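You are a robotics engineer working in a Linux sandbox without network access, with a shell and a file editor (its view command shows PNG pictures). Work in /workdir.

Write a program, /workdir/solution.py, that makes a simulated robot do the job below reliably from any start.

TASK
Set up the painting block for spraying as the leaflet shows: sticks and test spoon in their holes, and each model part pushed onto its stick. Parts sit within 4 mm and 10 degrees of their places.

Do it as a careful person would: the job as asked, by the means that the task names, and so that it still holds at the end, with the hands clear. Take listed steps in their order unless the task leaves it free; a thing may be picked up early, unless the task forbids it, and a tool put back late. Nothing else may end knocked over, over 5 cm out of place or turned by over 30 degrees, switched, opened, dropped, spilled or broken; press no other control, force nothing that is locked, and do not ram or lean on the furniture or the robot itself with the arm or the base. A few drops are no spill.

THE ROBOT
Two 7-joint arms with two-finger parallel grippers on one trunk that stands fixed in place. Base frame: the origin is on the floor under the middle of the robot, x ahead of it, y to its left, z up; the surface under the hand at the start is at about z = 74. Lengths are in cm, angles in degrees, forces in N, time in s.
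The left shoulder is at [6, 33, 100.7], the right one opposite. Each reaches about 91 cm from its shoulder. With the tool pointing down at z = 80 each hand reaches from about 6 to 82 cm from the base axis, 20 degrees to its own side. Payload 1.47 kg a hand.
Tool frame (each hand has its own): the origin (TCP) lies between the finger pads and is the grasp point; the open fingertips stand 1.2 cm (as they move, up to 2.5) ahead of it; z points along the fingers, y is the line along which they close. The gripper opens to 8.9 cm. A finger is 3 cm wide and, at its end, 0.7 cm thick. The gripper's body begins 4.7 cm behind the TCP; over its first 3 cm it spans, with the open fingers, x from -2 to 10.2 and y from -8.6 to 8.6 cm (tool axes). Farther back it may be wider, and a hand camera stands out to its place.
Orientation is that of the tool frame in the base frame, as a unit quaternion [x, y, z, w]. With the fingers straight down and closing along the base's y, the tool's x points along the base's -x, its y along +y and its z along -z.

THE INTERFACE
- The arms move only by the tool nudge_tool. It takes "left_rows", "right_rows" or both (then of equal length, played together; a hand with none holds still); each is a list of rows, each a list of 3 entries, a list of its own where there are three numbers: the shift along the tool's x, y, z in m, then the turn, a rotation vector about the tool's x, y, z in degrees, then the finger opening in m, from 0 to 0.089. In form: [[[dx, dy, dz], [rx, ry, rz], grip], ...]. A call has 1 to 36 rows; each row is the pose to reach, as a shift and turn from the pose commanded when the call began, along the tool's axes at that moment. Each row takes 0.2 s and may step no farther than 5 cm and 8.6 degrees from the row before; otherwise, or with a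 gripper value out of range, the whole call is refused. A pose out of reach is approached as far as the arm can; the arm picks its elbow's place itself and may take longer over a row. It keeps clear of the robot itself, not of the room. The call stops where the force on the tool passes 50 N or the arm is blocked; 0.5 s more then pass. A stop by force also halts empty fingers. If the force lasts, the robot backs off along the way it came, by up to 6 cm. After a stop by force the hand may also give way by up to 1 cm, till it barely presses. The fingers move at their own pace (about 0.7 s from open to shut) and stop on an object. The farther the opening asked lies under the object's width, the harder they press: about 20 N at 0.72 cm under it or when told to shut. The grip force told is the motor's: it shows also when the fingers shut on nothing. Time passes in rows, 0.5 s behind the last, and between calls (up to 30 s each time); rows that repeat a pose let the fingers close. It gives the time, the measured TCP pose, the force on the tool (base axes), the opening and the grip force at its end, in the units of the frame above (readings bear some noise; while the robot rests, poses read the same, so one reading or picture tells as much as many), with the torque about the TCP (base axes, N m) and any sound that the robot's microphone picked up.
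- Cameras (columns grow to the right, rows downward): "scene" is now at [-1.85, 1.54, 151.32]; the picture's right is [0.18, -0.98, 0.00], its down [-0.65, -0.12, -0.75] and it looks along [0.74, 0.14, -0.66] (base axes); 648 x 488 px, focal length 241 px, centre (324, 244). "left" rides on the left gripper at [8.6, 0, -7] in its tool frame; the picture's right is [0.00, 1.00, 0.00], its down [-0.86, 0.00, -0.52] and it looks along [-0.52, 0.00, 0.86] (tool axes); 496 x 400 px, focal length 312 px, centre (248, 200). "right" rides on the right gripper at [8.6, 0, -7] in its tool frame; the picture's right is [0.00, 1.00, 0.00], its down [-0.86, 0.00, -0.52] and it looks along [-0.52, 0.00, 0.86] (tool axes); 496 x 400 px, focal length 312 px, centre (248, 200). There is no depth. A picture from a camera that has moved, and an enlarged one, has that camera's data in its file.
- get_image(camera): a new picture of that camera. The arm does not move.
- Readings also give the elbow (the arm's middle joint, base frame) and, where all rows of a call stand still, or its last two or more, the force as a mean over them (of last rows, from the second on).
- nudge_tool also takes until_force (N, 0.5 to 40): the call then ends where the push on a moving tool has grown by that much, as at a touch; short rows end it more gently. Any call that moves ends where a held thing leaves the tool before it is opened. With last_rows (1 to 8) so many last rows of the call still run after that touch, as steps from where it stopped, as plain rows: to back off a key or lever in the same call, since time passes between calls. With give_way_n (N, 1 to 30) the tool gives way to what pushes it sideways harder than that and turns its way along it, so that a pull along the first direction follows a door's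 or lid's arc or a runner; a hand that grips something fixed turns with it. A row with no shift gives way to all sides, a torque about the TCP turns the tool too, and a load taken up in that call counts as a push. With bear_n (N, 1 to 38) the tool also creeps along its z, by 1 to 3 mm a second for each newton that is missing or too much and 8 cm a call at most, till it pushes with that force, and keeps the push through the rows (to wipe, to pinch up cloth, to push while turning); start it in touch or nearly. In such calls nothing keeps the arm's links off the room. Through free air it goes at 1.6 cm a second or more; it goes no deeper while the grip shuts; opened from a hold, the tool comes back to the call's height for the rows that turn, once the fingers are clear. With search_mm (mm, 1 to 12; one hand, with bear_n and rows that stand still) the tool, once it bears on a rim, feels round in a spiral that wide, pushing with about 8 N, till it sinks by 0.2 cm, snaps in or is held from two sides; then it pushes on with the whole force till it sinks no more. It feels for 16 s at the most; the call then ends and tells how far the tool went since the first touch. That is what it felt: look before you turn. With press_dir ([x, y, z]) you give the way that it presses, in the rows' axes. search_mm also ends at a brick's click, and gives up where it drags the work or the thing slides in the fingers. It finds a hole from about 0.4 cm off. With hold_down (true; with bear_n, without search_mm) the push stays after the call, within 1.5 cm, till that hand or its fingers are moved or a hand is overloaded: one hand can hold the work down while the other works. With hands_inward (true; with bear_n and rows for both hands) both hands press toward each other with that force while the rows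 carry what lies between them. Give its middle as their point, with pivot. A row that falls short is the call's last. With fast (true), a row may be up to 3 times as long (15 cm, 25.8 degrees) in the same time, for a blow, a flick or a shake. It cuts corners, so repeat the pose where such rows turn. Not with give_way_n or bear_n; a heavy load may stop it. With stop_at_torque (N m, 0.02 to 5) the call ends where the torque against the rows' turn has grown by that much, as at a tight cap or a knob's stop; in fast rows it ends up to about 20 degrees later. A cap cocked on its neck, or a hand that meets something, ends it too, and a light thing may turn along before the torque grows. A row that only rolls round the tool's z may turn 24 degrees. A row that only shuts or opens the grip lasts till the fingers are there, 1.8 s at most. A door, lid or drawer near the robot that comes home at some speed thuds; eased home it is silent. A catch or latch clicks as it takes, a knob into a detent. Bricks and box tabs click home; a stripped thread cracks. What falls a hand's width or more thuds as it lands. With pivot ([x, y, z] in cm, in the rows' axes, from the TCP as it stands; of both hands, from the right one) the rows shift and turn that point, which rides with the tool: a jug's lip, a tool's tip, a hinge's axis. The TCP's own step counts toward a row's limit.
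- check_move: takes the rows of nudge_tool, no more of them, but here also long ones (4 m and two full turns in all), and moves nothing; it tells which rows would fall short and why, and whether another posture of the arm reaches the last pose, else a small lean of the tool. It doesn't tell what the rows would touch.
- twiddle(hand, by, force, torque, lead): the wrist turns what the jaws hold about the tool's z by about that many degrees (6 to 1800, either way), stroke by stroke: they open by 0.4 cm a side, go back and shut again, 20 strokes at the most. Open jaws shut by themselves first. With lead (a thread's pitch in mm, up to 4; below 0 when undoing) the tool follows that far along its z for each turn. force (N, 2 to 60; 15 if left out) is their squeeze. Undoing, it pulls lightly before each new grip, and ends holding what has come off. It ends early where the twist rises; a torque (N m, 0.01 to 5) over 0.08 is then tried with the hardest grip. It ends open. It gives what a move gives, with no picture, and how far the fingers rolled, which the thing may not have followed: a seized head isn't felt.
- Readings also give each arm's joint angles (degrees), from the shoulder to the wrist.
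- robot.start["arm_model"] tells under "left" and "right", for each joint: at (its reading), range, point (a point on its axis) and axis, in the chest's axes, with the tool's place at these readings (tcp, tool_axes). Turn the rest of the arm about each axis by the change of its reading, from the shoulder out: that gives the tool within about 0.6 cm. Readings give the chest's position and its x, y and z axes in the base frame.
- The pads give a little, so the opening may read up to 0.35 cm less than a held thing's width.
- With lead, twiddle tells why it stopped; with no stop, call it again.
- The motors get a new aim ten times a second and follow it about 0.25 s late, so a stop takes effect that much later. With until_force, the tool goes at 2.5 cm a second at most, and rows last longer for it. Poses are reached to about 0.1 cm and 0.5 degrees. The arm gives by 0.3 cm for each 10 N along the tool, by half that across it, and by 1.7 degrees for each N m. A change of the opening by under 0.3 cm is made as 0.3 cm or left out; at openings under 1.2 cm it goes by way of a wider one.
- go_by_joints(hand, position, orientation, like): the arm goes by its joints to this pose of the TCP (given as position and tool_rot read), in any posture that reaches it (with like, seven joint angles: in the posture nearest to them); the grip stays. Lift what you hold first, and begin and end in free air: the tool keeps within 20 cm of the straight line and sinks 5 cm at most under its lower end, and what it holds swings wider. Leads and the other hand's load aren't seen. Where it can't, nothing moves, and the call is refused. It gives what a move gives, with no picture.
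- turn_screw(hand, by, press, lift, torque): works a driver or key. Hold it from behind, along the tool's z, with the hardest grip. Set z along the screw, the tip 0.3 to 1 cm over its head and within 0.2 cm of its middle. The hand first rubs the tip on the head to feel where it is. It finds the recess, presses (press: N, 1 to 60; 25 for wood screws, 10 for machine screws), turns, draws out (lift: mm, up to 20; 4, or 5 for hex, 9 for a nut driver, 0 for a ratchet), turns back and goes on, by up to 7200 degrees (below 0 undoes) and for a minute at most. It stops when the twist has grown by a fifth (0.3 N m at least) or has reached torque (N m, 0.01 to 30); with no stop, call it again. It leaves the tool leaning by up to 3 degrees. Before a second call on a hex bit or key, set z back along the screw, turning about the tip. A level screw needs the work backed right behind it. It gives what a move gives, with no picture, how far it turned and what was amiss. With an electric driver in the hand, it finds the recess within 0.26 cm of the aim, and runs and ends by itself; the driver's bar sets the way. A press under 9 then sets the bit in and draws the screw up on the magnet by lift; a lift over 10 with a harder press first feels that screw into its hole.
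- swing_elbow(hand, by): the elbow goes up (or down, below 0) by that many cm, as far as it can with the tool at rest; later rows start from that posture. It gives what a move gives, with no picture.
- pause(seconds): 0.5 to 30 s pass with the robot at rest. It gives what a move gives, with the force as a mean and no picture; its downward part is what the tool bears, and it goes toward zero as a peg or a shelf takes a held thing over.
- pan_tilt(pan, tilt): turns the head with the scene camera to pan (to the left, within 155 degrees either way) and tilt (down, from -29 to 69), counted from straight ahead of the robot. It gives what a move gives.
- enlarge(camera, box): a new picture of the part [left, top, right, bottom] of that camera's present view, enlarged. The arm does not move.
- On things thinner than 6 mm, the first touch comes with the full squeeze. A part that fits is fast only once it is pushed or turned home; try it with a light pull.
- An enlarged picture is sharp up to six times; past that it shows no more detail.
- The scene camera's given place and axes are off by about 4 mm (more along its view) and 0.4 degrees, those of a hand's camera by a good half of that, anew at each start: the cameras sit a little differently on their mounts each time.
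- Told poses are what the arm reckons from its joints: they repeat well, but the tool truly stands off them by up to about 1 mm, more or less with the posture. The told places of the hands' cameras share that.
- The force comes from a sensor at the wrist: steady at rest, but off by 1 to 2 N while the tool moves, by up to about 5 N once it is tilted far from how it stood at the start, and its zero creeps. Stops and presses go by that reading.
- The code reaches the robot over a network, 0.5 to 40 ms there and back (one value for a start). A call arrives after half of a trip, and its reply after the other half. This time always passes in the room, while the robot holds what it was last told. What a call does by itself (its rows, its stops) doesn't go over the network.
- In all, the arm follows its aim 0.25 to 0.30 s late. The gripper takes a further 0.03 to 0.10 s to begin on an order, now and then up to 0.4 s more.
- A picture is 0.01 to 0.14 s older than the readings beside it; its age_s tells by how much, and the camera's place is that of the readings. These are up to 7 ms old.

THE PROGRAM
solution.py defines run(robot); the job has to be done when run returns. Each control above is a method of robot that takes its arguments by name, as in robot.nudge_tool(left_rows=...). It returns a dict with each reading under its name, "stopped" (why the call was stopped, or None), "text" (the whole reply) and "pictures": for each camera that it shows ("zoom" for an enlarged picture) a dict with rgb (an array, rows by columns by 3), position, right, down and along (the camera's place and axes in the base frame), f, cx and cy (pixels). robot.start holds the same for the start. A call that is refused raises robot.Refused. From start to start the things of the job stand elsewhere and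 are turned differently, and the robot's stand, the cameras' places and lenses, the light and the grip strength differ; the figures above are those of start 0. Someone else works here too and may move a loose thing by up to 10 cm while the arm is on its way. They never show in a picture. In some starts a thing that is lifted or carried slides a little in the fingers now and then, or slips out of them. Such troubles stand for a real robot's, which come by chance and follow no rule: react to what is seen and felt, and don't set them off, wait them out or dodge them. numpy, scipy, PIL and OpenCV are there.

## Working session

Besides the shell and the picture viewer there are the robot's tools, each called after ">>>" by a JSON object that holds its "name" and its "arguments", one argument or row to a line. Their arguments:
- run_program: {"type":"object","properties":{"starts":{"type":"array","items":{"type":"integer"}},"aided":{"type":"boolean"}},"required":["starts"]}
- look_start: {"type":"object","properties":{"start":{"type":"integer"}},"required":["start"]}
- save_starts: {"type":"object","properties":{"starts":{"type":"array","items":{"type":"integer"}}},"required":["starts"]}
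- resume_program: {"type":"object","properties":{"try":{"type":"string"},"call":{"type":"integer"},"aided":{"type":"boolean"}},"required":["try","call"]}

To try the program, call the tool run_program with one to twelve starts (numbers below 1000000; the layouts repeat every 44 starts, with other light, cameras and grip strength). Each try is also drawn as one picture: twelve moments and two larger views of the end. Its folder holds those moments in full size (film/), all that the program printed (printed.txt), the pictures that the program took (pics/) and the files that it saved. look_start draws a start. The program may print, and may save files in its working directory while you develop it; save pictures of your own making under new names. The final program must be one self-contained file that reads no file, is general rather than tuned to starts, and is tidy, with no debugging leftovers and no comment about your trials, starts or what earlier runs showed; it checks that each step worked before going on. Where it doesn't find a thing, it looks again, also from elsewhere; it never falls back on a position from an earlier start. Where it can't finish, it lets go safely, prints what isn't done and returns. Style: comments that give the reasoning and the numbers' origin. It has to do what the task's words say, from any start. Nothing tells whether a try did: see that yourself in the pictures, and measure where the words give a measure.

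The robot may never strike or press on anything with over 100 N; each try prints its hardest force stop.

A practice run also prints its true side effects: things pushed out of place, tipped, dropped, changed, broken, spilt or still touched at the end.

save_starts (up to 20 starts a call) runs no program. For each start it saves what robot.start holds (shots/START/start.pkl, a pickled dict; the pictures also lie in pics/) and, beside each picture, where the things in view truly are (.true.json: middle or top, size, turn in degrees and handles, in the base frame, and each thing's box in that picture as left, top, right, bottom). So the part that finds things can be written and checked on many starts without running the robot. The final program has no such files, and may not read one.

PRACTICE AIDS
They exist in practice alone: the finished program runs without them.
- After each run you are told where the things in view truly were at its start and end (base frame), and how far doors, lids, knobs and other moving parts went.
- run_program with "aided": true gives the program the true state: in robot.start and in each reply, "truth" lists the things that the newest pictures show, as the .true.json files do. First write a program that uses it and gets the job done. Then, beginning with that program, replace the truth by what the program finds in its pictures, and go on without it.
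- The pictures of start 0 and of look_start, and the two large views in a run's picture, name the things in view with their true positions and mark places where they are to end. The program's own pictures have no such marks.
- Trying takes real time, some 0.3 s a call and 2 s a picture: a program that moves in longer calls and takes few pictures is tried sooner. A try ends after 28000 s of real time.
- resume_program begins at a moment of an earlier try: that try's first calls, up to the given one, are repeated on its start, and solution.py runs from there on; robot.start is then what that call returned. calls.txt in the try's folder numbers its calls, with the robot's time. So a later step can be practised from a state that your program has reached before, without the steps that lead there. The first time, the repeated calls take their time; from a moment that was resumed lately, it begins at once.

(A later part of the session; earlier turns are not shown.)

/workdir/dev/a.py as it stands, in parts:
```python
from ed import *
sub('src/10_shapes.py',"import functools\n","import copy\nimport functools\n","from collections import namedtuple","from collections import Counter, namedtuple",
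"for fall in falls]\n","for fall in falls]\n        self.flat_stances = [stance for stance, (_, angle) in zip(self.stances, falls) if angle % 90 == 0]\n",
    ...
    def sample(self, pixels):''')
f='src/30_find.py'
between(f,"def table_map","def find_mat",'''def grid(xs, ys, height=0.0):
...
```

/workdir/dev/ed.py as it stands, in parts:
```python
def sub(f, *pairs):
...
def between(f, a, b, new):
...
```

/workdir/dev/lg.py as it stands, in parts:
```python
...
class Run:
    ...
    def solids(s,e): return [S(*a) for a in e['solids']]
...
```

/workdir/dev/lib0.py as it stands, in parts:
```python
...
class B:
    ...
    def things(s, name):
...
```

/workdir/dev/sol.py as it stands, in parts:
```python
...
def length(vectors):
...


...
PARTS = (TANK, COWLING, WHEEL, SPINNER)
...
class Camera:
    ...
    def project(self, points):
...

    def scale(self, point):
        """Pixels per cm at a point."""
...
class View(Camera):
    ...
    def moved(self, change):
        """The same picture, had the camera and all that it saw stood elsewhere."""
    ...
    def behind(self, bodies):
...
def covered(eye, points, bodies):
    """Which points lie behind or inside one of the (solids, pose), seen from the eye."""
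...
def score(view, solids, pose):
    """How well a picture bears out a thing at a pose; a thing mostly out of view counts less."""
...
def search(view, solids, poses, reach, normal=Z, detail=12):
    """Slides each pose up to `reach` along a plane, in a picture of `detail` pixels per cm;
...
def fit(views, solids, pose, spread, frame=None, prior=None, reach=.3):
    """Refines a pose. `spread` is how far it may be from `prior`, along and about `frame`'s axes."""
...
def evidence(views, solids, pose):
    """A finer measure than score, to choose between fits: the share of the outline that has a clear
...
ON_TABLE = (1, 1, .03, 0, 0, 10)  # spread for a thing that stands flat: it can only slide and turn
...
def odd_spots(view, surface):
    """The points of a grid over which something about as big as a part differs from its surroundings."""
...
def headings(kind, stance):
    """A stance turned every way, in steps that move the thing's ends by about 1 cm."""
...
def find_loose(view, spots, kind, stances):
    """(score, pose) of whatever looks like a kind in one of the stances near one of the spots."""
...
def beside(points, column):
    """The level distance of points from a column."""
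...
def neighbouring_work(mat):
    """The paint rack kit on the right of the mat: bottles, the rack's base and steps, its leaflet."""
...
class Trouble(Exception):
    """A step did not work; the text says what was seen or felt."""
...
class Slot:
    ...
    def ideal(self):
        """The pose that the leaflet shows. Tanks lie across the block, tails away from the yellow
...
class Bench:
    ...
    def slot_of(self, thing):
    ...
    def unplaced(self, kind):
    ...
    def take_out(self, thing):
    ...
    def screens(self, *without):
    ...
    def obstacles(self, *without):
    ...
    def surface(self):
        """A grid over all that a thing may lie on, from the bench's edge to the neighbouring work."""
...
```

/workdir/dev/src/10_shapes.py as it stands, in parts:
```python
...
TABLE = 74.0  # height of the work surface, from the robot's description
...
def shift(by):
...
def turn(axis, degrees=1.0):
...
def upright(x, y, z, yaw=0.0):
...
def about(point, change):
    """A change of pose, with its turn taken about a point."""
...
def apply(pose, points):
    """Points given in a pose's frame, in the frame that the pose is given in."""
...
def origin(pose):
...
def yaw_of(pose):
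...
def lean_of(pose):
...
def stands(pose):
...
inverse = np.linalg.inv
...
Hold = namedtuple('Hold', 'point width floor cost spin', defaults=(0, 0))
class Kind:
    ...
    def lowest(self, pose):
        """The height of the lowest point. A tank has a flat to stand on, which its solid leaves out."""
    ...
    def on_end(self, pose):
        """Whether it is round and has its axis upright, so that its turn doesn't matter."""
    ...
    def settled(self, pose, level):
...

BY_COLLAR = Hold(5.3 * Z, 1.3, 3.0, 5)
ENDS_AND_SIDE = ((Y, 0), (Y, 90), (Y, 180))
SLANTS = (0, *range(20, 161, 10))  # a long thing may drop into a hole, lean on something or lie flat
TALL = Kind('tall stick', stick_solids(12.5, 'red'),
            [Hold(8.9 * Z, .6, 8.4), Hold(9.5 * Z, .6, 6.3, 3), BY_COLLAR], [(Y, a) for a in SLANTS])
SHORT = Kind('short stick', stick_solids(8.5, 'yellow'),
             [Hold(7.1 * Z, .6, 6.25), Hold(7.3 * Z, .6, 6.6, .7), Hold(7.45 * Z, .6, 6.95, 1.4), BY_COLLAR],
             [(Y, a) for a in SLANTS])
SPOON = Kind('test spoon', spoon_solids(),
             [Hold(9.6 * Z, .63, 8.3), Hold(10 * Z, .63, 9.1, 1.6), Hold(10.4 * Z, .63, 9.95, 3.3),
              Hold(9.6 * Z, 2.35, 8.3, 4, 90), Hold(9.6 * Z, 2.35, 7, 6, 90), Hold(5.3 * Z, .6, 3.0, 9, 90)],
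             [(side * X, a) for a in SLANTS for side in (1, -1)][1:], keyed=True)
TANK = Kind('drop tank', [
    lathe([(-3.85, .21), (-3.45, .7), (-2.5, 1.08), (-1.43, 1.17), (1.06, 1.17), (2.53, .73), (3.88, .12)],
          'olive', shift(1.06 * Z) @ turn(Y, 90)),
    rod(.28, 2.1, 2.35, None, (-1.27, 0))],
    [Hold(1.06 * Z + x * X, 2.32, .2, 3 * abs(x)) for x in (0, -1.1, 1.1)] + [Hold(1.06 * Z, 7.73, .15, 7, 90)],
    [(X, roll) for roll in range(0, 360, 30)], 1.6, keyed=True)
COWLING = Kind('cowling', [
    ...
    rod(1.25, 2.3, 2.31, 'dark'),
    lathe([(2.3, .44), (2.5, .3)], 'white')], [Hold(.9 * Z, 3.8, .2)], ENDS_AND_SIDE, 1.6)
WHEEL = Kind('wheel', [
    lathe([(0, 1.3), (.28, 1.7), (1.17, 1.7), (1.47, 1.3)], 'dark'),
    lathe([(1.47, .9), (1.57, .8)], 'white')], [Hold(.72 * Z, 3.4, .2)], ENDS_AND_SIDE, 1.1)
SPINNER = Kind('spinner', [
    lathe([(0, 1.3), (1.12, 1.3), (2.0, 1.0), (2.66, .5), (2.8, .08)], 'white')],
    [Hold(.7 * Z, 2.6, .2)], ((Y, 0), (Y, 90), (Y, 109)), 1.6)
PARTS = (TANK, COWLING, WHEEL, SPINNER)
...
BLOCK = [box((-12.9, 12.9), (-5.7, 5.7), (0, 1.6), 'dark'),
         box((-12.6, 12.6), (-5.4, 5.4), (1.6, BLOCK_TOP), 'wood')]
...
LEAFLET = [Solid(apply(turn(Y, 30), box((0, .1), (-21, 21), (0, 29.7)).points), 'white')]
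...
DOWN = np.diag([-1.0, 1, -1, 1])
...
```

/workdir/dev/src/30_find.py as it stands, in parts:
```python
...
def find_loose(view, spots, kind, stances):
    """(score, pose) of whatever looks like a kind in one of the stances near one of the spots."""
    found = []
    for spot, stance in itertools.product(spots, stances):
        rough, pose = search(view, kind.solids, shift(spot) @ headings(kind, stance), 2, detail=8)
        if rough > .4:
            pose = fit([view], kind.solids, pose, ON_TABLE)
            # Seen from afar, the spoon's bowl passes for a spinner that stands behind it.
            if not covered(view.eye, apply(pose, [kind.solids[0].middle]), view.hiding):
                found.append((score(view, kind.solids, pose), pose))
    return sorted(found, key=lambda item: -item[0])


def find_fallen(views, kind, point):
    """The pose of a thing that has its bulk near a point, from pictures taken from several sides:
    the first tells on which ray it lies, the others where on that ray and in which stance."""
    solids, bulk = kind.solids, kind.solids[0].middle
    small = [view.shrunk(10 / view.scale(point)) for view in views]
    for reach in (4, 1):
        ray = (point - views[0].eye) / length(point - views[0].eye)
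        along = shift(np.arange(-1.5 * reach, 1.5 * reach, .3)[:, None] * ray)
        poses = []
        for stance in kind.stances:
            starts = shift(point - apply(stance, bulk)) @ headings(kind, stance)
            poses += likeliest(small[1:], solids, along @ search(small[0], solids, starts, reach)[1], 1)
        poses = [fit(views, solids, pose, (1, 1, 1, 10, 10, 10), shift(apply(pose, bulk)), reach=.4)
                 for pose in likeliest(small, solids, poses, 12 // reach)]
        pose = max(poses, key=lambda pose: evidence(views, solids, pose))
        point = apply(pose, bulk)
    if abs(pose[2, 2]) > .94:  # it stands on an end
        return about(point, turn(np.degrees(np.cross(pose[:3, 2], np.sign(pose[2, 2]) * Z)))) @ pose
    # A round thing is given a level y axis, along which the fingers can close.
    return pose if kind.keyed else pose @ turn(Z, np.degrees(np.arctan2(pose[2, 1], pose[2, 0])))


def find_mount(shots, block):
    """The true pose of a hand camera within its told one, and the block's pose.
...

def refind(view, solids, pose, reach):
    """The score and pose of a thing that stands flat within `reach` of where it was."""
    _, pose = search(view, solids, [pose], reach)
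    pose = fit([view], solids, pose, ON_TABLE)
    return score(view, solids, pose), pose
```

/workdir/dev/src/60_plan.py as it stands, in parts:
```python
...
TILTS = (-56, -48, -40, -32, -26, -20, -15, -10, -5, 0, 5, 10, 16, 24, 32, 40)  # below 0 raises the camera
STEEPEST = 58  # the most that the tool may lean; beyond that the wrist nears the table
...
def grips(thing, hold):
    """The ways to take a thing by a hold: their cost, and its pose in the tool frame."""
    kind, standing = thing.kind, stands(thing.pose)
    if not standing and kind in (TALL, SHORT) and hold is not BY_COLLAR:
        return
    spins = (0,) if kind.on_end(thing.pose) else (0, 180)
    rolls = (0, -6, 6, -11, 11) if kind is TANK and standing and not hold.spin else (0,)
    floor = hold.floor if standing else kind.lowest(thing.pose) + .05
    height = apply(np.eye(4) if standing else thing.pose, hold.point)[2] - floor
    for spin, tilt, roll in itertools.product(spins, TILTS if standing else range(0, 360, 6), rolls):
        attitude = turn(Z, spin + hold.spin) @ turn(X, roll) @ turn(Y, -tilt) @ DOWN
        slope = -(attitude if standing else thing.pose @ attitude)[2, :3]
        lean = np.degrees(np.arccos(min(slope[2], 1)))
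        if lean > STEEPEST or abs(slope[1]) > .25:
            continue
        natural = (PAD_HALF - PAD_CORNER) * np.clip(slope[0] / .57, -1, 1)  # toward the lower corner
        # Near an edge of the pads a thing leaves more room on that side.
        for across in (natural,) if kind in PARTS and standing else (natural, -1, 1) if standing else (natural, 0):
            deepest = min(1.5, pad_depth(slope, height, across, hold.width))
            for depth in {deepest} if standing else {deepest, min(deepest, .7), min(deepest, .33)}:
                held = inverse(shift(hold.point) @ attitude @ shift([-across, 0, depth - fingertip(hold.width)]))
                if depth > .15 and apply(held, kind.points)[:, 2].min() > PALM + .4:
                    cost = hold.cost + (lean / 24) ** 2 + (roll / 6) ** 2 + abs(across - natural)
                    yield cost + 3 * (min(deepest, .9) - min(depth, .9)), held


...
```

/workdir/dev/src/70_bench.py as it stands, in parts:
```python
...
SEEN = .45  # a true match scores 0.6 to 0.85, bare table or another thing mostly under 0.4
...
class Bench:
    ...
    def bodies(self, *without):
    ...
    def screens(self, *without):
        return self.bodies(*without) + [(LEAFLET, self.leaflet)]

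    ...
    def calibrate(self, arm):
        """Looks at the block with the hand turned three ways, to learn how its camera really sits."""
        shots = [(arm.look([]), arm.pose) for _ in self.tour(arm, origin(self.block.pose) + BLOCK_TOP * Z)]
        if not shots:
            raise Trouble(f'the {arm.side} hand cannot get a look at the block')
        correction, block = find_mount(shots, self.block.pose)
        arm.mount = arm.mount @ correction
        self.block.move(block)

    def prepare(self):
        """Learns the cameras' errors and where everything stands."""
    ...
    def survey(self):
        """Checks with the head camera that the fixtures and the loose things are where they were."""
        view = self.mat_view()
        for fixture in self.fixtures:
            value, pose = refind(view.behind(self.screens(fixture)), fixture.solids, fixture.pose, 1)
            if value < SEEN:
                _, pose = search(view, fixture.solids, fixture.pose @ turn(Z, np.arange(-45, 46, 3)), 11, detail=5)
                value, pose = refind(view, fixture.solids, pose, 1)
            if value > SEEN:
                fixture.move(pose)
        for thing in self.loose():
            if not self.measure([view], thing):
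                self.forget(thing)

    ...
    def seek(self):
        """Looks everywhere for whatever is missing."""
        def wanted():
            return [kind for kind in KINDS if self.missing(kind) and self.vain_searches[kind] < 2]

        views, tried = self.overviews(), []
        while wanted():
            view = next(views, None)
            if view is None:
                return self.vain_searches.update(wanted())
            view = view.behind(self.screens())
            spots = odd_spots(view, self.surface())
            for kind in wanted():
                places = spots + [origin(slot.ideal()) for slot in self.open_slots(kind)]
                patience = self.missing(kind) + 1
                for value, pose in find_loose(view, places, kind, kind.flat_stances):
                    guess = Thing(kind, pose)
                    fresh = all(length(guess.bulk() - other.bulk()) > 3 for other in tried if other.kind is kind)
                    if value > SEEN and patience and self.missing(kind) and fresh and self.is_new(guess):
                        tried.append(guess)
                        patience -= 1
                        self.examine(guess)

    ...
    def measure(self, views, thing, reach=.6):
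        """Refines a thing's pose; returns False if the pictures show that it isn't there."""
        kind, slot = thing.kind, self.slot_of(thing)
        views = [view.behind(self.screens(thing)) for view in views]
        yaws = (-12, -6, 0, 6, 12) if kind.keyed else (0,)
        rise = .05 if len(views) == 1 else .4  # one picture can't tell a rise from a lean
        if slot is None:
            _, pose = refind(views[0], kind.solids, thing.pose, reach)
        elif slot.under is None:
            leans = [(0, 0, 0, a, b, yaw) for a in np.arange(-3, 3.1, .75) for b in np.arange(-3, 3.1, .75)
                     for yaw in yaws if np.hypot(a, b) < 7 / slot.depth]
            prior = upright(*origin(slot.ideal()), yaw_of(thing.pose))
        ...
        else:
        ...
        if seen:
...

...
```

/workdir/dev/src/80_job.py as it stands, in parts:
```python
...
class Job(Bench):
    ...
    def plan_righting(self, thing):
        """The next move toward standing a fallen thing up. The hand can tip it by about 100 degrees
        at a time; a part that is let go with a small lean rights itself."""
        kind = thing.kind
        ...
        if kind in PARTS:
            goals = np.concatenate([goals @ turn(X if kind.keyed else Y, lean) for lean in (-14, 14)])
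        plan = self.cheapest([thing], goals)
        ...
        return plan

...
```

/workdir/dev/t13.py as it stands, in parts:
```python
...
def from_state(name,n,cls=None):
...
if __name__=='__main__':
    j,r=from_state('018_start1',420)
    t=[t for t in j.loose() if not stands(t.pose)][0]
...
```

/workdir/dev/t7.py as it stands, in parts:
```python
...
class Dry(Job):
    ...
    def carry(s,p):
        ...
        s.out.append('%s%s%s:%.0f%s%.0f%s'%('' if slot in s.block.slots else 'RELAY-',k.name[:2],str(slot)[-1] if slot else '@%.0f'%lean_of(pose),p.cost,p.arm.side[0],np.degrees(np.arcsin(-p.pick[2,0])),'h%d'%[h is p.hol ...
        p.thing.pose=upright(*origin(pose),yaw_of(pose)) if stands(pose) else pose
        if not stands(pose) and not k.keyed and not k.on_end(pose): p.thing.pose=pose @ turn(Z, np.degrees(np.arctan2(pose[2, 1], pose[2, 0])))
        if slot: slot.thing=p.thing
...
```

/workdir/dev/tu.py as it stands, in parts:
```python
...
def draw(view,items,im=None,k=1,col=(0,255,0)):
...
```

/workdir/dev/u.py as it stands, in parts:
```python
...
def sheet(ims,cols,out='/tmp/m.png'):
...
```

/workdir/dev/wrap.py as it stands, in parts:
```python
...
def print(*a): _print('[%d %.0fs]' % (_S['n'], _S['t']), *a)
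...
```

```bash
cd /workdir/dev; python3 - <<'EOF'
from ed import *
sub('src/30_find.py', '''    # A round thing is given a level y axis, along which the fingers can close.
    return pose if kind.keyed else pose @ turn(Z, np.degrees(np.arctan2(pose[2, 1], pose[2, 0])))''',
'''    # As in its stances, a round thing is given a level y axis, along which the fingers can close.
    return pose if kind.keyed else pose @ turn(Z, np.degrees(np.arctan2(-pose[2, 1], -pose[2, 0])))''')
sub('src/80_job.py', '''            goals = np.concatenate([goals @ turn(X if kind.keyed else Y, lean) for lean in (-14, 14)])''',
'''            leans = turn(X, (-14, 14)) if kind is TANK else turn(Y, (-25, 25))
            goals = (goals @ leans[:, None]).reshape(-1, 4, 4)''',
'''at a time; a part that is let go with a small lean rights itself."""''', '''at a time, and may let a part go at half the lean from which it would still right itself."""''')
sub('src/10_shapes.py', "for roll in range(0, 360, 30)], 1.6, keyed", "for roll in range(0, 360, 30)], 1.57, keyed", "ENDS_AND_SIDE, 1.6)", "ENDS_AND_SIDE, 1.53)", "ENDS_AND_SIDE, 1.1)", "ENDS_AND_SIDE, 1.18)", "(Y, 109)), 1.6)", "(Y, 108)), 1.53)")
sub('t7.py', "p.thing.pose=upright(*origin(pose),yaw_of(pose)) if stands(pose) else pose\n        if not stands(pose) and not k.keyed and not k.on_end(pose): p.thing.pose=pose @ turn(Z, np.degrees(np.arctan2(pose[2, 1], pose[2, 0])))",
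 "if lean_of(pose)<30: pose=upright(*origin(pose)[:2],pose[2,3] if slot else TABLE,yaw_of(pose))\n        p.thing.pose=pose\n        if not stands(pose) and not k.keyed and not k.on_end(pose): p.thing.pose=pose @ turn(Z, np.degrees(np.arctan2(-pose[2, 1], -pose[2, 0])))")
EOF
./build.sh dev/wrap.py
cat > t14.py <<'EOF'
# offline recovery planning: random falls
from t13 import *
rng=np.random.default_rng(int(sys.argv[1])); names=['018_start1','018_start8','018_start10','018_start19']
runs={n:Run(n) for n in names}
only=sys.argv[3:] 
for it in range(int(sys.argv[2])):
    name=names[rng.integers(4)]; st=[e for e in runs[name].log if e['tag']=='state']
    while True:
        e=st[rng.integers(len(st))]; j,_=from_state(name,e['n'])
        slot=next((s for s in j.block.slots if not s.thing),None)
        if slot and j.unplaced(slot.kind) and all(stands(t.pose) for t in j.things) and (not only or any(o in slot.kind.name for o in only)): break
    k=slot.kind; t=j.unplaced(k)[rng.integers(len(j.unplaced(k)))]; j.take_out(t)
    obs=np.array(j.obstacles(t))
    while True:
        a=rng.random()**2; p=origin(t.pose)*(1-a)+a*origin(slot.ideal())+rng.normal(0,6,3); p[2]=TABLE
        if k in (TALL,SHORT): stance=k.settled(turn(Y,rng.choice([86,93]))@shift(-4.8*Z),0)
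        elif k is SPOON: stance=k.settled(turn(X,rng.choice([90,-90]))@shift(-6*Z),0)
        else: stance=k.stances[rng.integers(1,len(k.stances))]
        pose=upright(*p,rng.random()*360)@stance
        if beside(apply(pose,k.points)[:,None],obs.T).min()>0 and p[0]>j.mat[0]-19 and p[0]<j.mat[0]+17: break
    gap=beside(apply(pose,k.points)[:,None],obs.T).min()
    t.pose=pose; t0=time.time()
    for _ in range(5):
        if stands(t.pose): break
        pl=j.plan_righting(t)
        if not pl.arm: break
        j.carry(pl)
    print('OK  ' if stands(t.pose) else 'FAIL',name,e['n'],k.name,np.round(p[:2]),'lean %.0f gap %.1f'%(lean_of(pose),gap),*j.out,'t%.0f'%(time.time()-t0),flush=True)
    if not stands(t.pose): pickle.dump((name,e['n'],j.things.index(t),pose),open(f'/tmp/fail_{sys.argv[1]}_{it}.pkl','wb'))
EOF
export OMP_NUM_THREADS=1; (timeout 560 python3 t14.py 1 30 > /tmp/o1 2>&1 &) ; timeout 560 python3 t14.py 2 30 > /tmp/o2 2>&1; cat /tmp/o1 /tmp/o2
```

```text
OK   018_start8 289 short stick [62. -6.] lean 86 gap 0.9 RELAY-sh@90:40r-52h3 RELAY-sh1:11l-36h3 t38
OK   018_start8 247 test spoon [73. 26.] lean 90 gap 1.0 RELAY-te4:22l-36h5 t0
OK   018_start8 222 cowling [57. -3.] lean 90 gap 6.1 RELAY-co@25:6r30 t8
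FAIL 018_start19 373 drop tank [52. -8.] lean 90 gap 1.2 t29
/workdir/dev/sol.py:1084: RuntimeWarning: invalid value encountered in arccos
  lean = np.degrees(np.arccos(min(slope[2], 1)))
OK   018_start8 197 drop tank [ 68. -14.] lean 90 gap 0.9 RELAY-dr@14:20r-48h3 t4
OK   018_start1 79 tall stick [56. 21.] lean 86 gap 1.4 RELAY-ta2:11l-32h2 t3
OK   018_start1 229 test spoon [54. 31.] lean 90 gap 0.8 RELAY-te1:24l-54h3 t1
OK   018_start1 410 spinner [42. 11.] lean 90 gap 6.0 RELAY-sp@25:7l36 t9
OK   018_start8 260 test spoon [54. 34.] lean 90 gap 1.9 RELAY-te@90:21l-0h5 RELAY-te2:7l-36h3 t5
OK   018_start1 79 tall stick [45. 26.] lean 86 gap 1.5 RELAY-ta1:10r-32h2 t2
FAIL 018_start8 197 drop tank [ 76. -16.] lean 30 gap 1.3 t12
OK   018_start1 257 short stick [75. 23.] lean 86 gap 1.4 RELAY-sh@90:22l-10h3 RELAY-sh1:10l-36h3 t21
OK   018_start19 94 tall stick [66. 32.] lean 93 gap 3.4 RELAY-ta@90:20l15h2 RELAY-ta4:10l-36h2 t8
OK   018_start1 154 cowling [67. -7.] lean 180 gap 0.8 RELAY-co@90:17l-54 RELAY-co@25:6l24 t61
FAIL 018_start19 296 drop tank [56. -9.] lean 120 gap 0.6 t21
FAIL 018_start10 434 short stick [69. 29.] lean 93 gap 0.0 t18
OK   018_start10 133 tall stick [79. 15.] lean 93 gap 0.6 RELAY-ta@90:26l-9h2 RELAY-ta1:11r36h2 t10
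OK   018_start19 94 tall stick [67. 42.] lean 86 gap 2.7 RELAY-ta@90:20l-4h2 RELAY-ta4:10l-36h2 t13
FAIL 018_start10 356 short stick [75. 14.] lean 93 gap 0.4 t20
OK   018_start10 133 tall stick [46. 14.] lean 86 gap 1.1 RELAY-ta4:27l-50h2 t1
FAIL 018_start19 68 tall stick [65. 21.] lean 93 gap 0.0 t12
FAIL 018_start1 28 tall stick [56. 30.] lean 93 gap 0.6 t12
OK   018_start19 398 drop tank [ 70. -15.] lean 30 gap 4.2 RELAY-dr@14:8r-6h3 t0
OK   018_start19 94 tall stick [52. 15.] lean 93 gap 0.2 RELAY-ta@90:22l-3h2 RELAY-ta2:12l36h2 t10
OK   018_start10 536 spinner [ 60. -14.] lean 108 gap 2.3 RELAY-sp@25:15r36 t9
OK   018_start19 94 tall stick [51. 12.] lean 86 gap 0.2 RELAY-ta@90:26l10h2 RELAY-ta4:10l-36h2 t8
OK   018_start8 260 test spoon [58. 13.] lean 90 gap 0.5 RELAY-te@90:22r-0h5 te1:7l-36h3 t4
OK   018_start8 317 short stick [73. 33.] lean 93 gap 1.5 RELAY-sh3:16l-39h3 t3
OK   018_start10 510 wheel [ 53. -13.] lean 90 gap 9.1 RELAY-wh@25:8r30 t7
OK   018_start1 257 short stick [60. 37.] lean 93 gap 0.9 RELAY-sh1:15l-39h3 t3
OK   018_start19 119 tall stick [46. 24.] lean 86 gap 0.1 RELAY-ta@90:20l4h2 RELAY-ta1:11l-36h2 t14
OK   018_start19 30 tall stick [64. 27.] lean 86 gap 0.1 ta1:23l-44h2 t3
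OK   018_start19 193 cowling [46.  1.] lean 90 gap 6.0 RELAY-co@25:6l30 t12
FAIL 018_start8 68 tall stick [62. 18.] lean 93 gap 0.4 t13
/workdir/dev/sol.py:1084: RuntimeWarning: invalid value encountered in arccos
  lean = np.degrees(np.arccos(min(slope[2], 1)))
FAIL 018_start1 179 drop tank [72.  5.] lean 30 gap 0.4 t16
OK   018_start1 410 spinner [51. 19.] lean 108 gap 3.3 RELAY-sp@25:17l30 t6
FAIL 018_start19 485 drop tank [56. -9.] lean 60 gap 0.7 t36
OK   018_start19 30 tall stick [73. 35.] lean 86 gap 4.9 RELAY-ta4:10l-32h2 t3
FAIL 018_start8 118 tall stick [63. 13.] lean 93 gap 0.5 t11
OK   018_start1 229 test spoon [46. 18.] lean 90 gap 0.6 RELAY-te2:10l-36h3 t1
OK   018_start10 204 cowling [ 64. -22.] lean 180 gap 0.5 RELAY-co@90:18l-54 RELAY-co@25:7r24 t75
OK   018_start10 204 cowling [ 70. -27.] lean 180 gap 4.1 RELAY-co@90:19r-54 RELAY-co@25:6r18 t48
OK   018_start8 30 tall stick [72. 20.] lean 86 gap 0.4 RELAY-ta@90:28l2h2 RELAY-ta2:11r36h2 t10
OK   018_start19 144 tall stick [69. 41.] lean 93 gap 2.4 RELAY-ta4:11l-39h2 t1
OK   018_start10 329 test spoon [56.  6.] lean 90 gap 0.2 RELAY-te4:17l36h5 t1
OK   018_start10 557 spinner [ 66. -16.] lean 90 gap 2.0 RELAY-sp@25:7r-42 t7
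OK   018_start1 229 test spoon [51. 26.] lean 90 gap 0.7 RELAY-te@90:22l-0h3 RELAY-te2:7r-36h3 t4
FAIL 018_start10 81 tall stick [61. 32.] lean 86 gap 0.5 t7
FAIL 018_start1 410 spinner [49. 10.] lean 108 gap 0.3 t44
OK   018_start8 422 spinner [59.  8.] lean 108 gap 4.2 RELAY-sp@90:13r18 RELAY-sp@25:7r-36 t59
FAIL 018_start19 68 tall stick [65. 28.] lean 93 gap 1.1 t13
OK   018_start8 68 tall stick [59.  6.] lean 86 gap 2.3 RELAY-ta2:10l-32h2 t3
OK   018_start8 317 short stick [76. 23.] lean 86 gap 0.8 RELAY-sh@90:21l-16h3 RELAY-sh1:11r-36h3 t31
OK   018_start10 434 short stick [67. 33.] lean 86 gap 0.0 RELAY-sh3:11l-32h3 t4
FAIL 018_start8 289 short stick [56. 19.] lean 86 gap 0.4 t26
FAIL 018_start8 260 test spoon [73. 17.] lean 90 gap 1.6 t4
OK   018_start1 54 tall stick [69. 21.] lean 93 gap 1.3 RELAY-ta@90:28l-9h2 RELAY-ta3:10l-36h2 t10
FAIL 018_start10 51 tall stick [65. 15.] lean 93 gap 1.0 t6
OK   018_start10 460 wheel [59.  5.] lean 180 gap 1.4 RELAY-wh@90:22r-54 RELAY-wh@25:7r24 t70
```

```bash
cd /workdir/dev; cat > t15.py <<'EOF'
from t13 import *
ims=[]
for name in sys.argv[1:]:
    r=Run(name); n=[e for e in r.log if e['tag']=='state'][0]['n']; j,r=from_state(name,n)
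    e=[e for e in r.log if e['tag']=='pic' and e['n']<=n][-1]; j.things=[t for t in j.things if j.slot_of(t)]
    view=r.view(e['view']).behind(j.screens())
    spots=[s for s in odd_spots(view,j.surface()) if s[2]<TABLE+1]; print(name,len(spots),j.mat)
    im=cv2.resize(view.raw,None,fx=2,fy=2)
    for s in spots: cv2.circle(im,tuple((2*view.project(s+Z)).astype(int)),3,(255,0,255),-1)
    for k in PARTS:
        f=find_loose(view,spots,k,k.stances[:1]); u=[]
        for v,p in f:
            if all(length(origin(p)-origin(q))>1 for _,q in u): u.append((v,p))
        print(' ',k.name,[('%.2f'%v,*np.round(origin(p)[:2],1).tolist()) for v,p in u[:5]])
        draw(view,[(k.solids,p) for v,p in u[:2]],im,2)
    ims.append(im)
sheet(ims[-1:],1)
EOF
OMP_NUM_THREADS=1 python3 t15.py 018_start1 018_start8 018_start10 018_start19
```

```text
018_start1 100 [60.1 16.4 74. ]
  drop tank [('0.74', 71.5, -12.3), ('0.71', 80.8, -13.0), ('0.69', 53.8, -22.8), ('0.58', 52.1, -21.9)]
  cowling [('0.75', 54.7, -8.8), ('0.72', 70.5, -4.2), ('0.47', 50.6, 24.0), ('0.40', 45.0, -12.5)]
  wheel [('0.85', 50.9, 24.2), ('0.83', 45.4, -12.4), ('0.41', 58.4, -21.9), ('0.34', 50.8, 44.7)]
  spinner [('0.71', 51.6, -1.3), ('0.71', 45.5, 6.0), ('0.54', 45.6, -21.5), ('0.52', 55.3, -8.3), ('0.44', 70.8, -4.9)]
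018_start8 99 [59.9  6.2 74. ]
  drop tank [('0.77', 82.1, -22.6), ('0.76', 51.9, -2.1), ('0.62', 52.5, -32.2), ('0.33', 42.6, -30.8), ('0.32', 67.2, 32.1)]
  cowling [('0.75', 57.0, 13.1), ('0.74', 54.5, -15.6), ('0.42', 62.1, -17.2), ('0.41', 42.3, 5.4)]
  wheel [('0.82', 42.7, 5.8), ('0.81', 62.6, -17.2)]
  spinner [('0.70', 46.1, 26.1), ('0.68', 53.3, 21.0), ('0.65', 45.7, -31.4), ('0.56', 51.1, -31.5), ('0.54', 80.8, 26.1)]
018_start10 98 [64.7  0.8 74. ]
  drop tank [('0.74', 78.5, -22.2), ('0.71', 80.5, -7.4), ('0.38', 80.0, -21.6), ('0.36', 58.2, -37.9), ('0.30', 47.7, -35.9)]
  cowling [('0.75', 62.0, -29.2), ('0.74', 60.2, -21.4), ('0.44', 54.1, -3.1), ('0.43', 50.7, -13.0), ('0.35', 55.6, -36.9)]
  wheel [('0.82', 54.6, -2.8), ('0.81', 51.2, -12.7)]
  spinner [('0.69', 53.1, 2.7), ('0.69', 67.9, -17.0), ('0.62', 56.1, -36.6), ('0.60', 61.5, -36.5), ('0.48', 60.9, -21.1)]
018_start19 98 [59.7 11.2 74. ]
  drop tank [('0.73', 73.8, 0.1), ('0.62', 53.3, -27.9), ('0.55', 68.1, -17.0), ('0.40', 50.6, -27.9), ('0.30', 65.8, 32.3)]
  cowling [('0.73', 46.3, 1.5), ('0.73', 74.4, 23.8), ('0.44', 44.5, 17.4)]
  wheel [('0.84', 44.9, 17.3), ('0.83', 61.0, -18.0)]
  spinner [('0.73', 45.8, -8.5), ('0.69', 75.2, 16.0), ('0.62', 45.5, -26.6), ('0.52', 51.0, -26.5), ('0.49', 56.3, -26.5)]
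```

View /tmp/m.png

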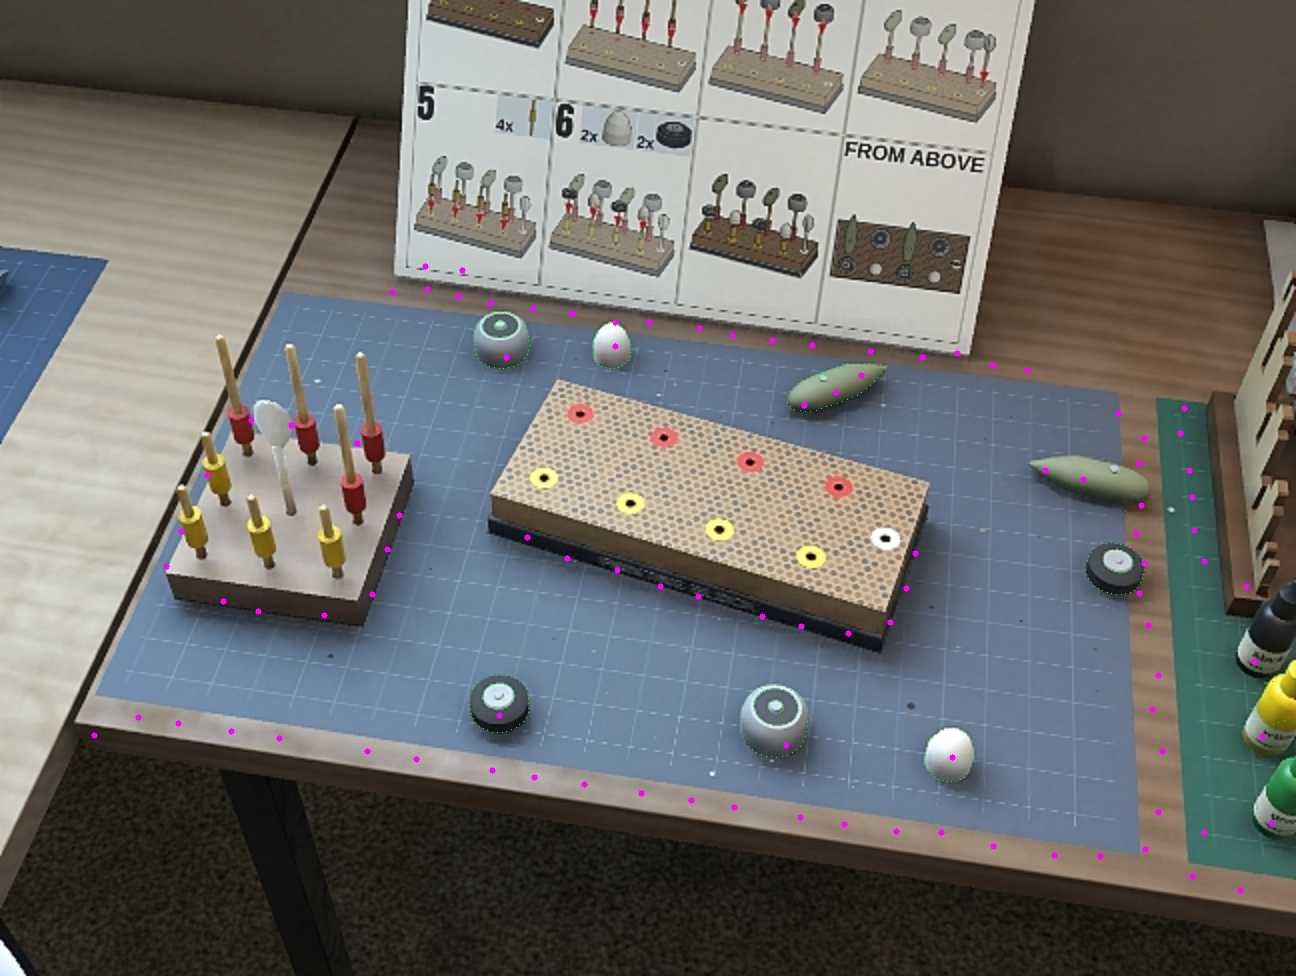

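```bash
cd /workdir/dev; cat > /tmp/a.py <<'EOF'
import sys; sys.path.insert(0,'/workdir/dev')
from t13 import *
name='018_start19'
r=Run(name); n=[e for e in r.log if e['tag']=='state'][0]['n']; j,r=from_state(name,n)
e=[e for e in r.log if e['tag']=='pic' and e['n']<=n][-1]; j.things=[t for t in j.things if j.slot_of(t)]
view=r.view(e['view']).behind(j.screens())
spots=[s for s in odd_spots(view,j.surface()) if length(s-[68.5,-16.6,74])<5]; k=TANK
ims=[]
for s in spots+[None]:
    if s is None: rough,pose=0,upright(68.3,-16.6,74,82)
    else: rough,pose=search(view,k.solids,shift(s)@headings(k,k.stances[0]),2,detail=8)
    p=fit([view],k.solids,pose,ON_TABLE); print(s,rough,origin(pose),yaw_of(pose),origin(p),yaw_of(p),score(view,k.solids,p),evidence([view],k.solids,p))
    im=draw(view,[(k.solids,p)],k=5); u,v=(view.project(origin(p))*5).astype(int); ims.append(im[v-130:v+100,u-200:u+200])
print(view.scale(origin(p)))
sheet(ims,3)
EOF
OMP_NUM_THREADS=1 python3 /tmp/a.py | cut -c1-200
```

```text
[ 67.9 -16.2  74. ] 0.535441517829895 [ 68.08 -17.22  74.  ] 75.0 [ 68.1  -17.03  74.  ] 77.77991727703645 0.5488564968109131 0.2022539350431597
[ 69.9 -19.8  74. ] 0.4706869125366211 [ 68.14 -17.72  74.  ] 75.0 [ 68.1  -17.41  74.  ] 74.77295251633346 0.4855903089046478 0.1329886891071967
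[ 66.3 -19.8  74. ] 0.438276469707489 [ 68.04 -17.86  74.  ] 75.0 [ 68.08 -17.51  74.  ] 73.89124245838208 0.48586615920066833 0.13478188139704694
[ 68.3 -13.8  74. ] 0.4399321973323822 [ 68.3  -15.84  74.  ] 89.99999999999999 [ 68.16 -16.04  74.  ] 88.06074601032758 0.4868989884853363 0.23955149189828584
None 0 [ 68.3 -16.6  74. ] 82.0 [ 68.14 -16.55  74.  ] 82.01176405115898 0.7252259254455566 0.4782454822825173
7.67401928921414
```

View /tmp/m.png

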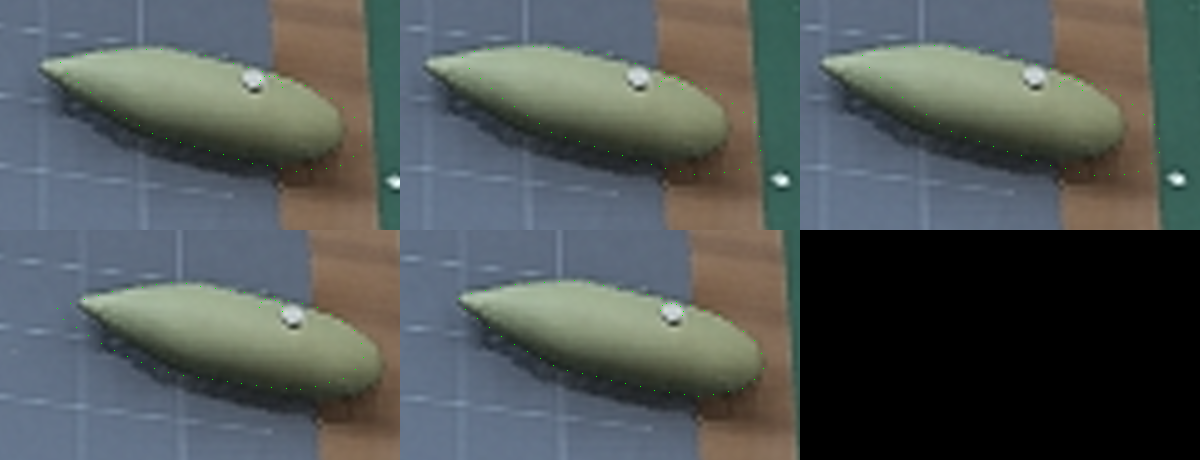

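```bash
cd /workdir/dev; python3 - <<'EOF'
from ed import *
sub('src/30_find.py', '''            pose = fit([view], kind.solids, pose, ON_TABLE)
            # Seen from afar, the spoon's bowl passes for a spinner that stands behind it.
            if not covered(view.eye, apply(pose, [kind.solids[0].middle]), view.hiding):
                found.append((score(view, kind.solids, pose), pose))''',
'''            value, pose = refind(view, kind.solids, pose, 1, 0 if kind.on_end(pose) else 9)
            # Seen from afar, the spoon's bowl passes for a spinner that stands behind it.
            if not covered(view.eye, apply(pose, [kind.solids[0].middle]), view.hiding):
                found.append((value, pose))''',
'''def refind(view, solids, pose, reach):
    """The score and pose of a thing that stands flat within `reach` of where it was."""
    _, pose = search(view, solids, [pose], reach)
''', '''def refind(view, solids, pose, reach, twist=0):
    """The score and pose of a thing that has slid by up to `reach` and turned by up to `twist`."""
    turns = about(apply(pose, solids[0].middle), turn(Z, np.arange(-twist, twist + 1, 3)))
    _, pose = search(view, solids, turns @ pose, reach, detail=min(12, 50 / reach))
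''')
sub('src/70_bench.py', '''                _, pose = search(view, fixture.solids, fixture.pose @ turn(Z, np.arange(-45, 46, 3)), 11, detail=5)
                value, pose = refind(view, fixture.solids, pose, 1)
''', '''                value, pose = refind(view, fixture.solids, fixture.pose, 11, 45)
''',
"return self.bodies(*without) + [(LEAFLET, self.leaflet)]", "return self.bodies(*without) + [(LEAFLET, self.leaflet)] + neighbouring_work(self.mat)[:1]",
"_, pose = refind(views[0], kind.solids, thing.pose, reach)", "_, pose = refind(views[0], kind.solids, thing.pose, reach, 0 if kind.on_end(thing.pose) else 6)",
'''                return self.vain_searches.update(wanted())
''', '''                self.vain_searches.update(wanted())
                break
''',
'''        correction, block = find_mount(shots, self.block.pose)
''', '''        correction, block = find_mount(shots, self.block.pose)
        views = [view.moved(view.pose @ correction @ inverse(view.pose)) for view, _ in shots]
        if min(score(view, BLOCK, block) for view in views) < SEEN:
            raise Trouble(f'the {arm.side} hand\\'s pictures of the block do not agree')
''')
between('src/60_plan.py', '''    if not standing and kind in (TALL, SHORT) and hold is not BY_COLLAR:''', '''        natural = (PAD''', '''    spins = (0,) if kind.on_end(thing.pose) else (0, 180)
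    # A tank is round about its length, so it can be taken however it has rolled.
    rolls = (0, -6, 6, -11, 11) if kind is TANK and not hold.spin else (0,)
    unrolled = turn(X, -np.degrees(np.arctan2(*thing.pose[2, 1:3])) * (kind is TANK and not standing))
    floor = hold.floor if standing else kind.lowest(thing.pose) + .05
    height = apply(np.eye(4) if standing else thing.pose, hold.point)[2] - floor
    dislike = hold.cost if standing or hold.width > SHAFT else 9  # a shaft on the table leaves the pads little
    for spin, tilt, roll in itertools.product(spins, TILTS if standing else range(0, 360, 6), rolls):
        attitude = unrolled @ turn(Z, spin + hold.spin) @ turn(X, roll) @ turn(Y, -tilt) @ DOWN
        slope = -(attitude if standing else thing.pose @ attitude)[2, :3]
        lean = np.degrees(np.arccos(np.clip(slope[2], -1, 1)))
        if lean > STEEPEST or abs(slope[1]) > .25:
            continue
''')
sub('src/60_plan.py', "cost = hold.cost + (lean / 24)", "cost = dislike + (lean / 24)")
sub('src/10_shapes.py', "BY_COLLAR = Hold(5.3 * Z, 1.3, 3.0, 5)\n", "SHAFT = .6\nBY_COLLAR, BY_FOOT = Hold(5.3 * Z, 1.3, 3.0, 5), Hold(1.6 * Z, SHAFT, 1.6)  # the foot is for a stick that lies\n",
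"[Hold(8.9 * Z, .6, 8.4), Hold(9.5 * Z, .6, 6.3, 3), BY_COLLAR], [(Y, a) for a in SLANTS])", "[Hold(8.9 * Z, SHAFT, 8.4), Hold(9.5 * Z, SHAFT, 6.3, 3), BY_COLLAR, BY_FOOT],\n            [(Y, a) for a in SLANTS])",
"[Hold(7.1 * Z, .6, 6.25), Hold(7.3 * Z, .6, 6.6, .7), Hold(7.45 * Z, .6, 6.95, 1.4), BY_COLLAR],\n             [(Y", "[Hold(7.1 * Z, SHAFT, 6.25), Hold(7.3 * Z, SHAFT, 6.6, .7), Hold(7.45 * Z, SHAFT, 6.95, 1.4),\n              BY_COLLAR, BY_FOOT], [(Y",
"Hold(5.3 * Z, .6, 3.0, 9, 90)", "Hold(5.3 * Z, SHAFT, 3.0, 9, 90)")
EOF
sed -n '/^def grips/,/^def alike/p' src/60_plan.py
```

```text
def grips(thing, hold):
    """The ways to take a thing by a hold: their cost, and its pose in the tool frame."""
    kind, standing = thing.kind, stands(thing.pose)
    spins = (0,) if kind.on_end(thing.pose) else (0, 180)
    # A tank is round about its length, so it can be taken however it has rolled.
    rolls = (0, -6, 6, -11, 11) if kind is TANK and not hold.spin else (0,)
    unrolled = turn(X, -np.degrees(np.arctan2(*thing.pose[2, 1:3])) * (kind is TANK and not standing))
    floor = hold.floor if standing else kind.lowest(thing.pose) + .05
    height = apply(np.eye(4) if standing else thing.pose, hold.point)[2] - floor
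    dislike = hold.cost if standing or hold.width > SHAFT else 9  # a shaft on the table leaves the pads little
    for spin, tilt, roll in itertools.product(spins, TILTS if standing else range(0, 360, 6), rolls):
        attitude = unrolled @ turn(Z, spin + hold.spin) @ turn(X, roll) @ turn(Y, -tilt) @ DOWN
        slope = -(attitude if standing else thing.pose @ attitude)[2, :3]
        lean = np.degrees(np.arccos(np.clip(slope[2], -1, 1)))
        if lean > STEEPEST or abs(slope[1]) > .25:
            continue
        natural = (PAD_HALF - PAD_CORNER) * np.clip(slope[0] / .57, -1, 1)  # toward the lower corner
        # Near an edge of the pads a thing leaves more room on that side.
        for across in (natural,) if kind in PARTS and standing else (natural, -1, 1) if standing else (natural, 0):
            deepest = min(1.5, pad_depth(slope, height, across, hold.width))
            for depth in {deepest} if standing else {deepest, min(deepest, .7), min(deepest, .33)}:
                held = inverse(shift(hold.point) @ attitude @ shift([-across, 0, depth - fingertip(hold.width)]))
                if depth > .15 and apply(held, kind.points)[:, 2].min() > PALM + .4:
                    cost = dislike + (lean / 24) ** 2 + (roll / 6) ** 2 + abs(across - natural)
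                    yield cost + 3 * (min(deepest, .9) - min(depth, .9)), held


def alike(thing):
```

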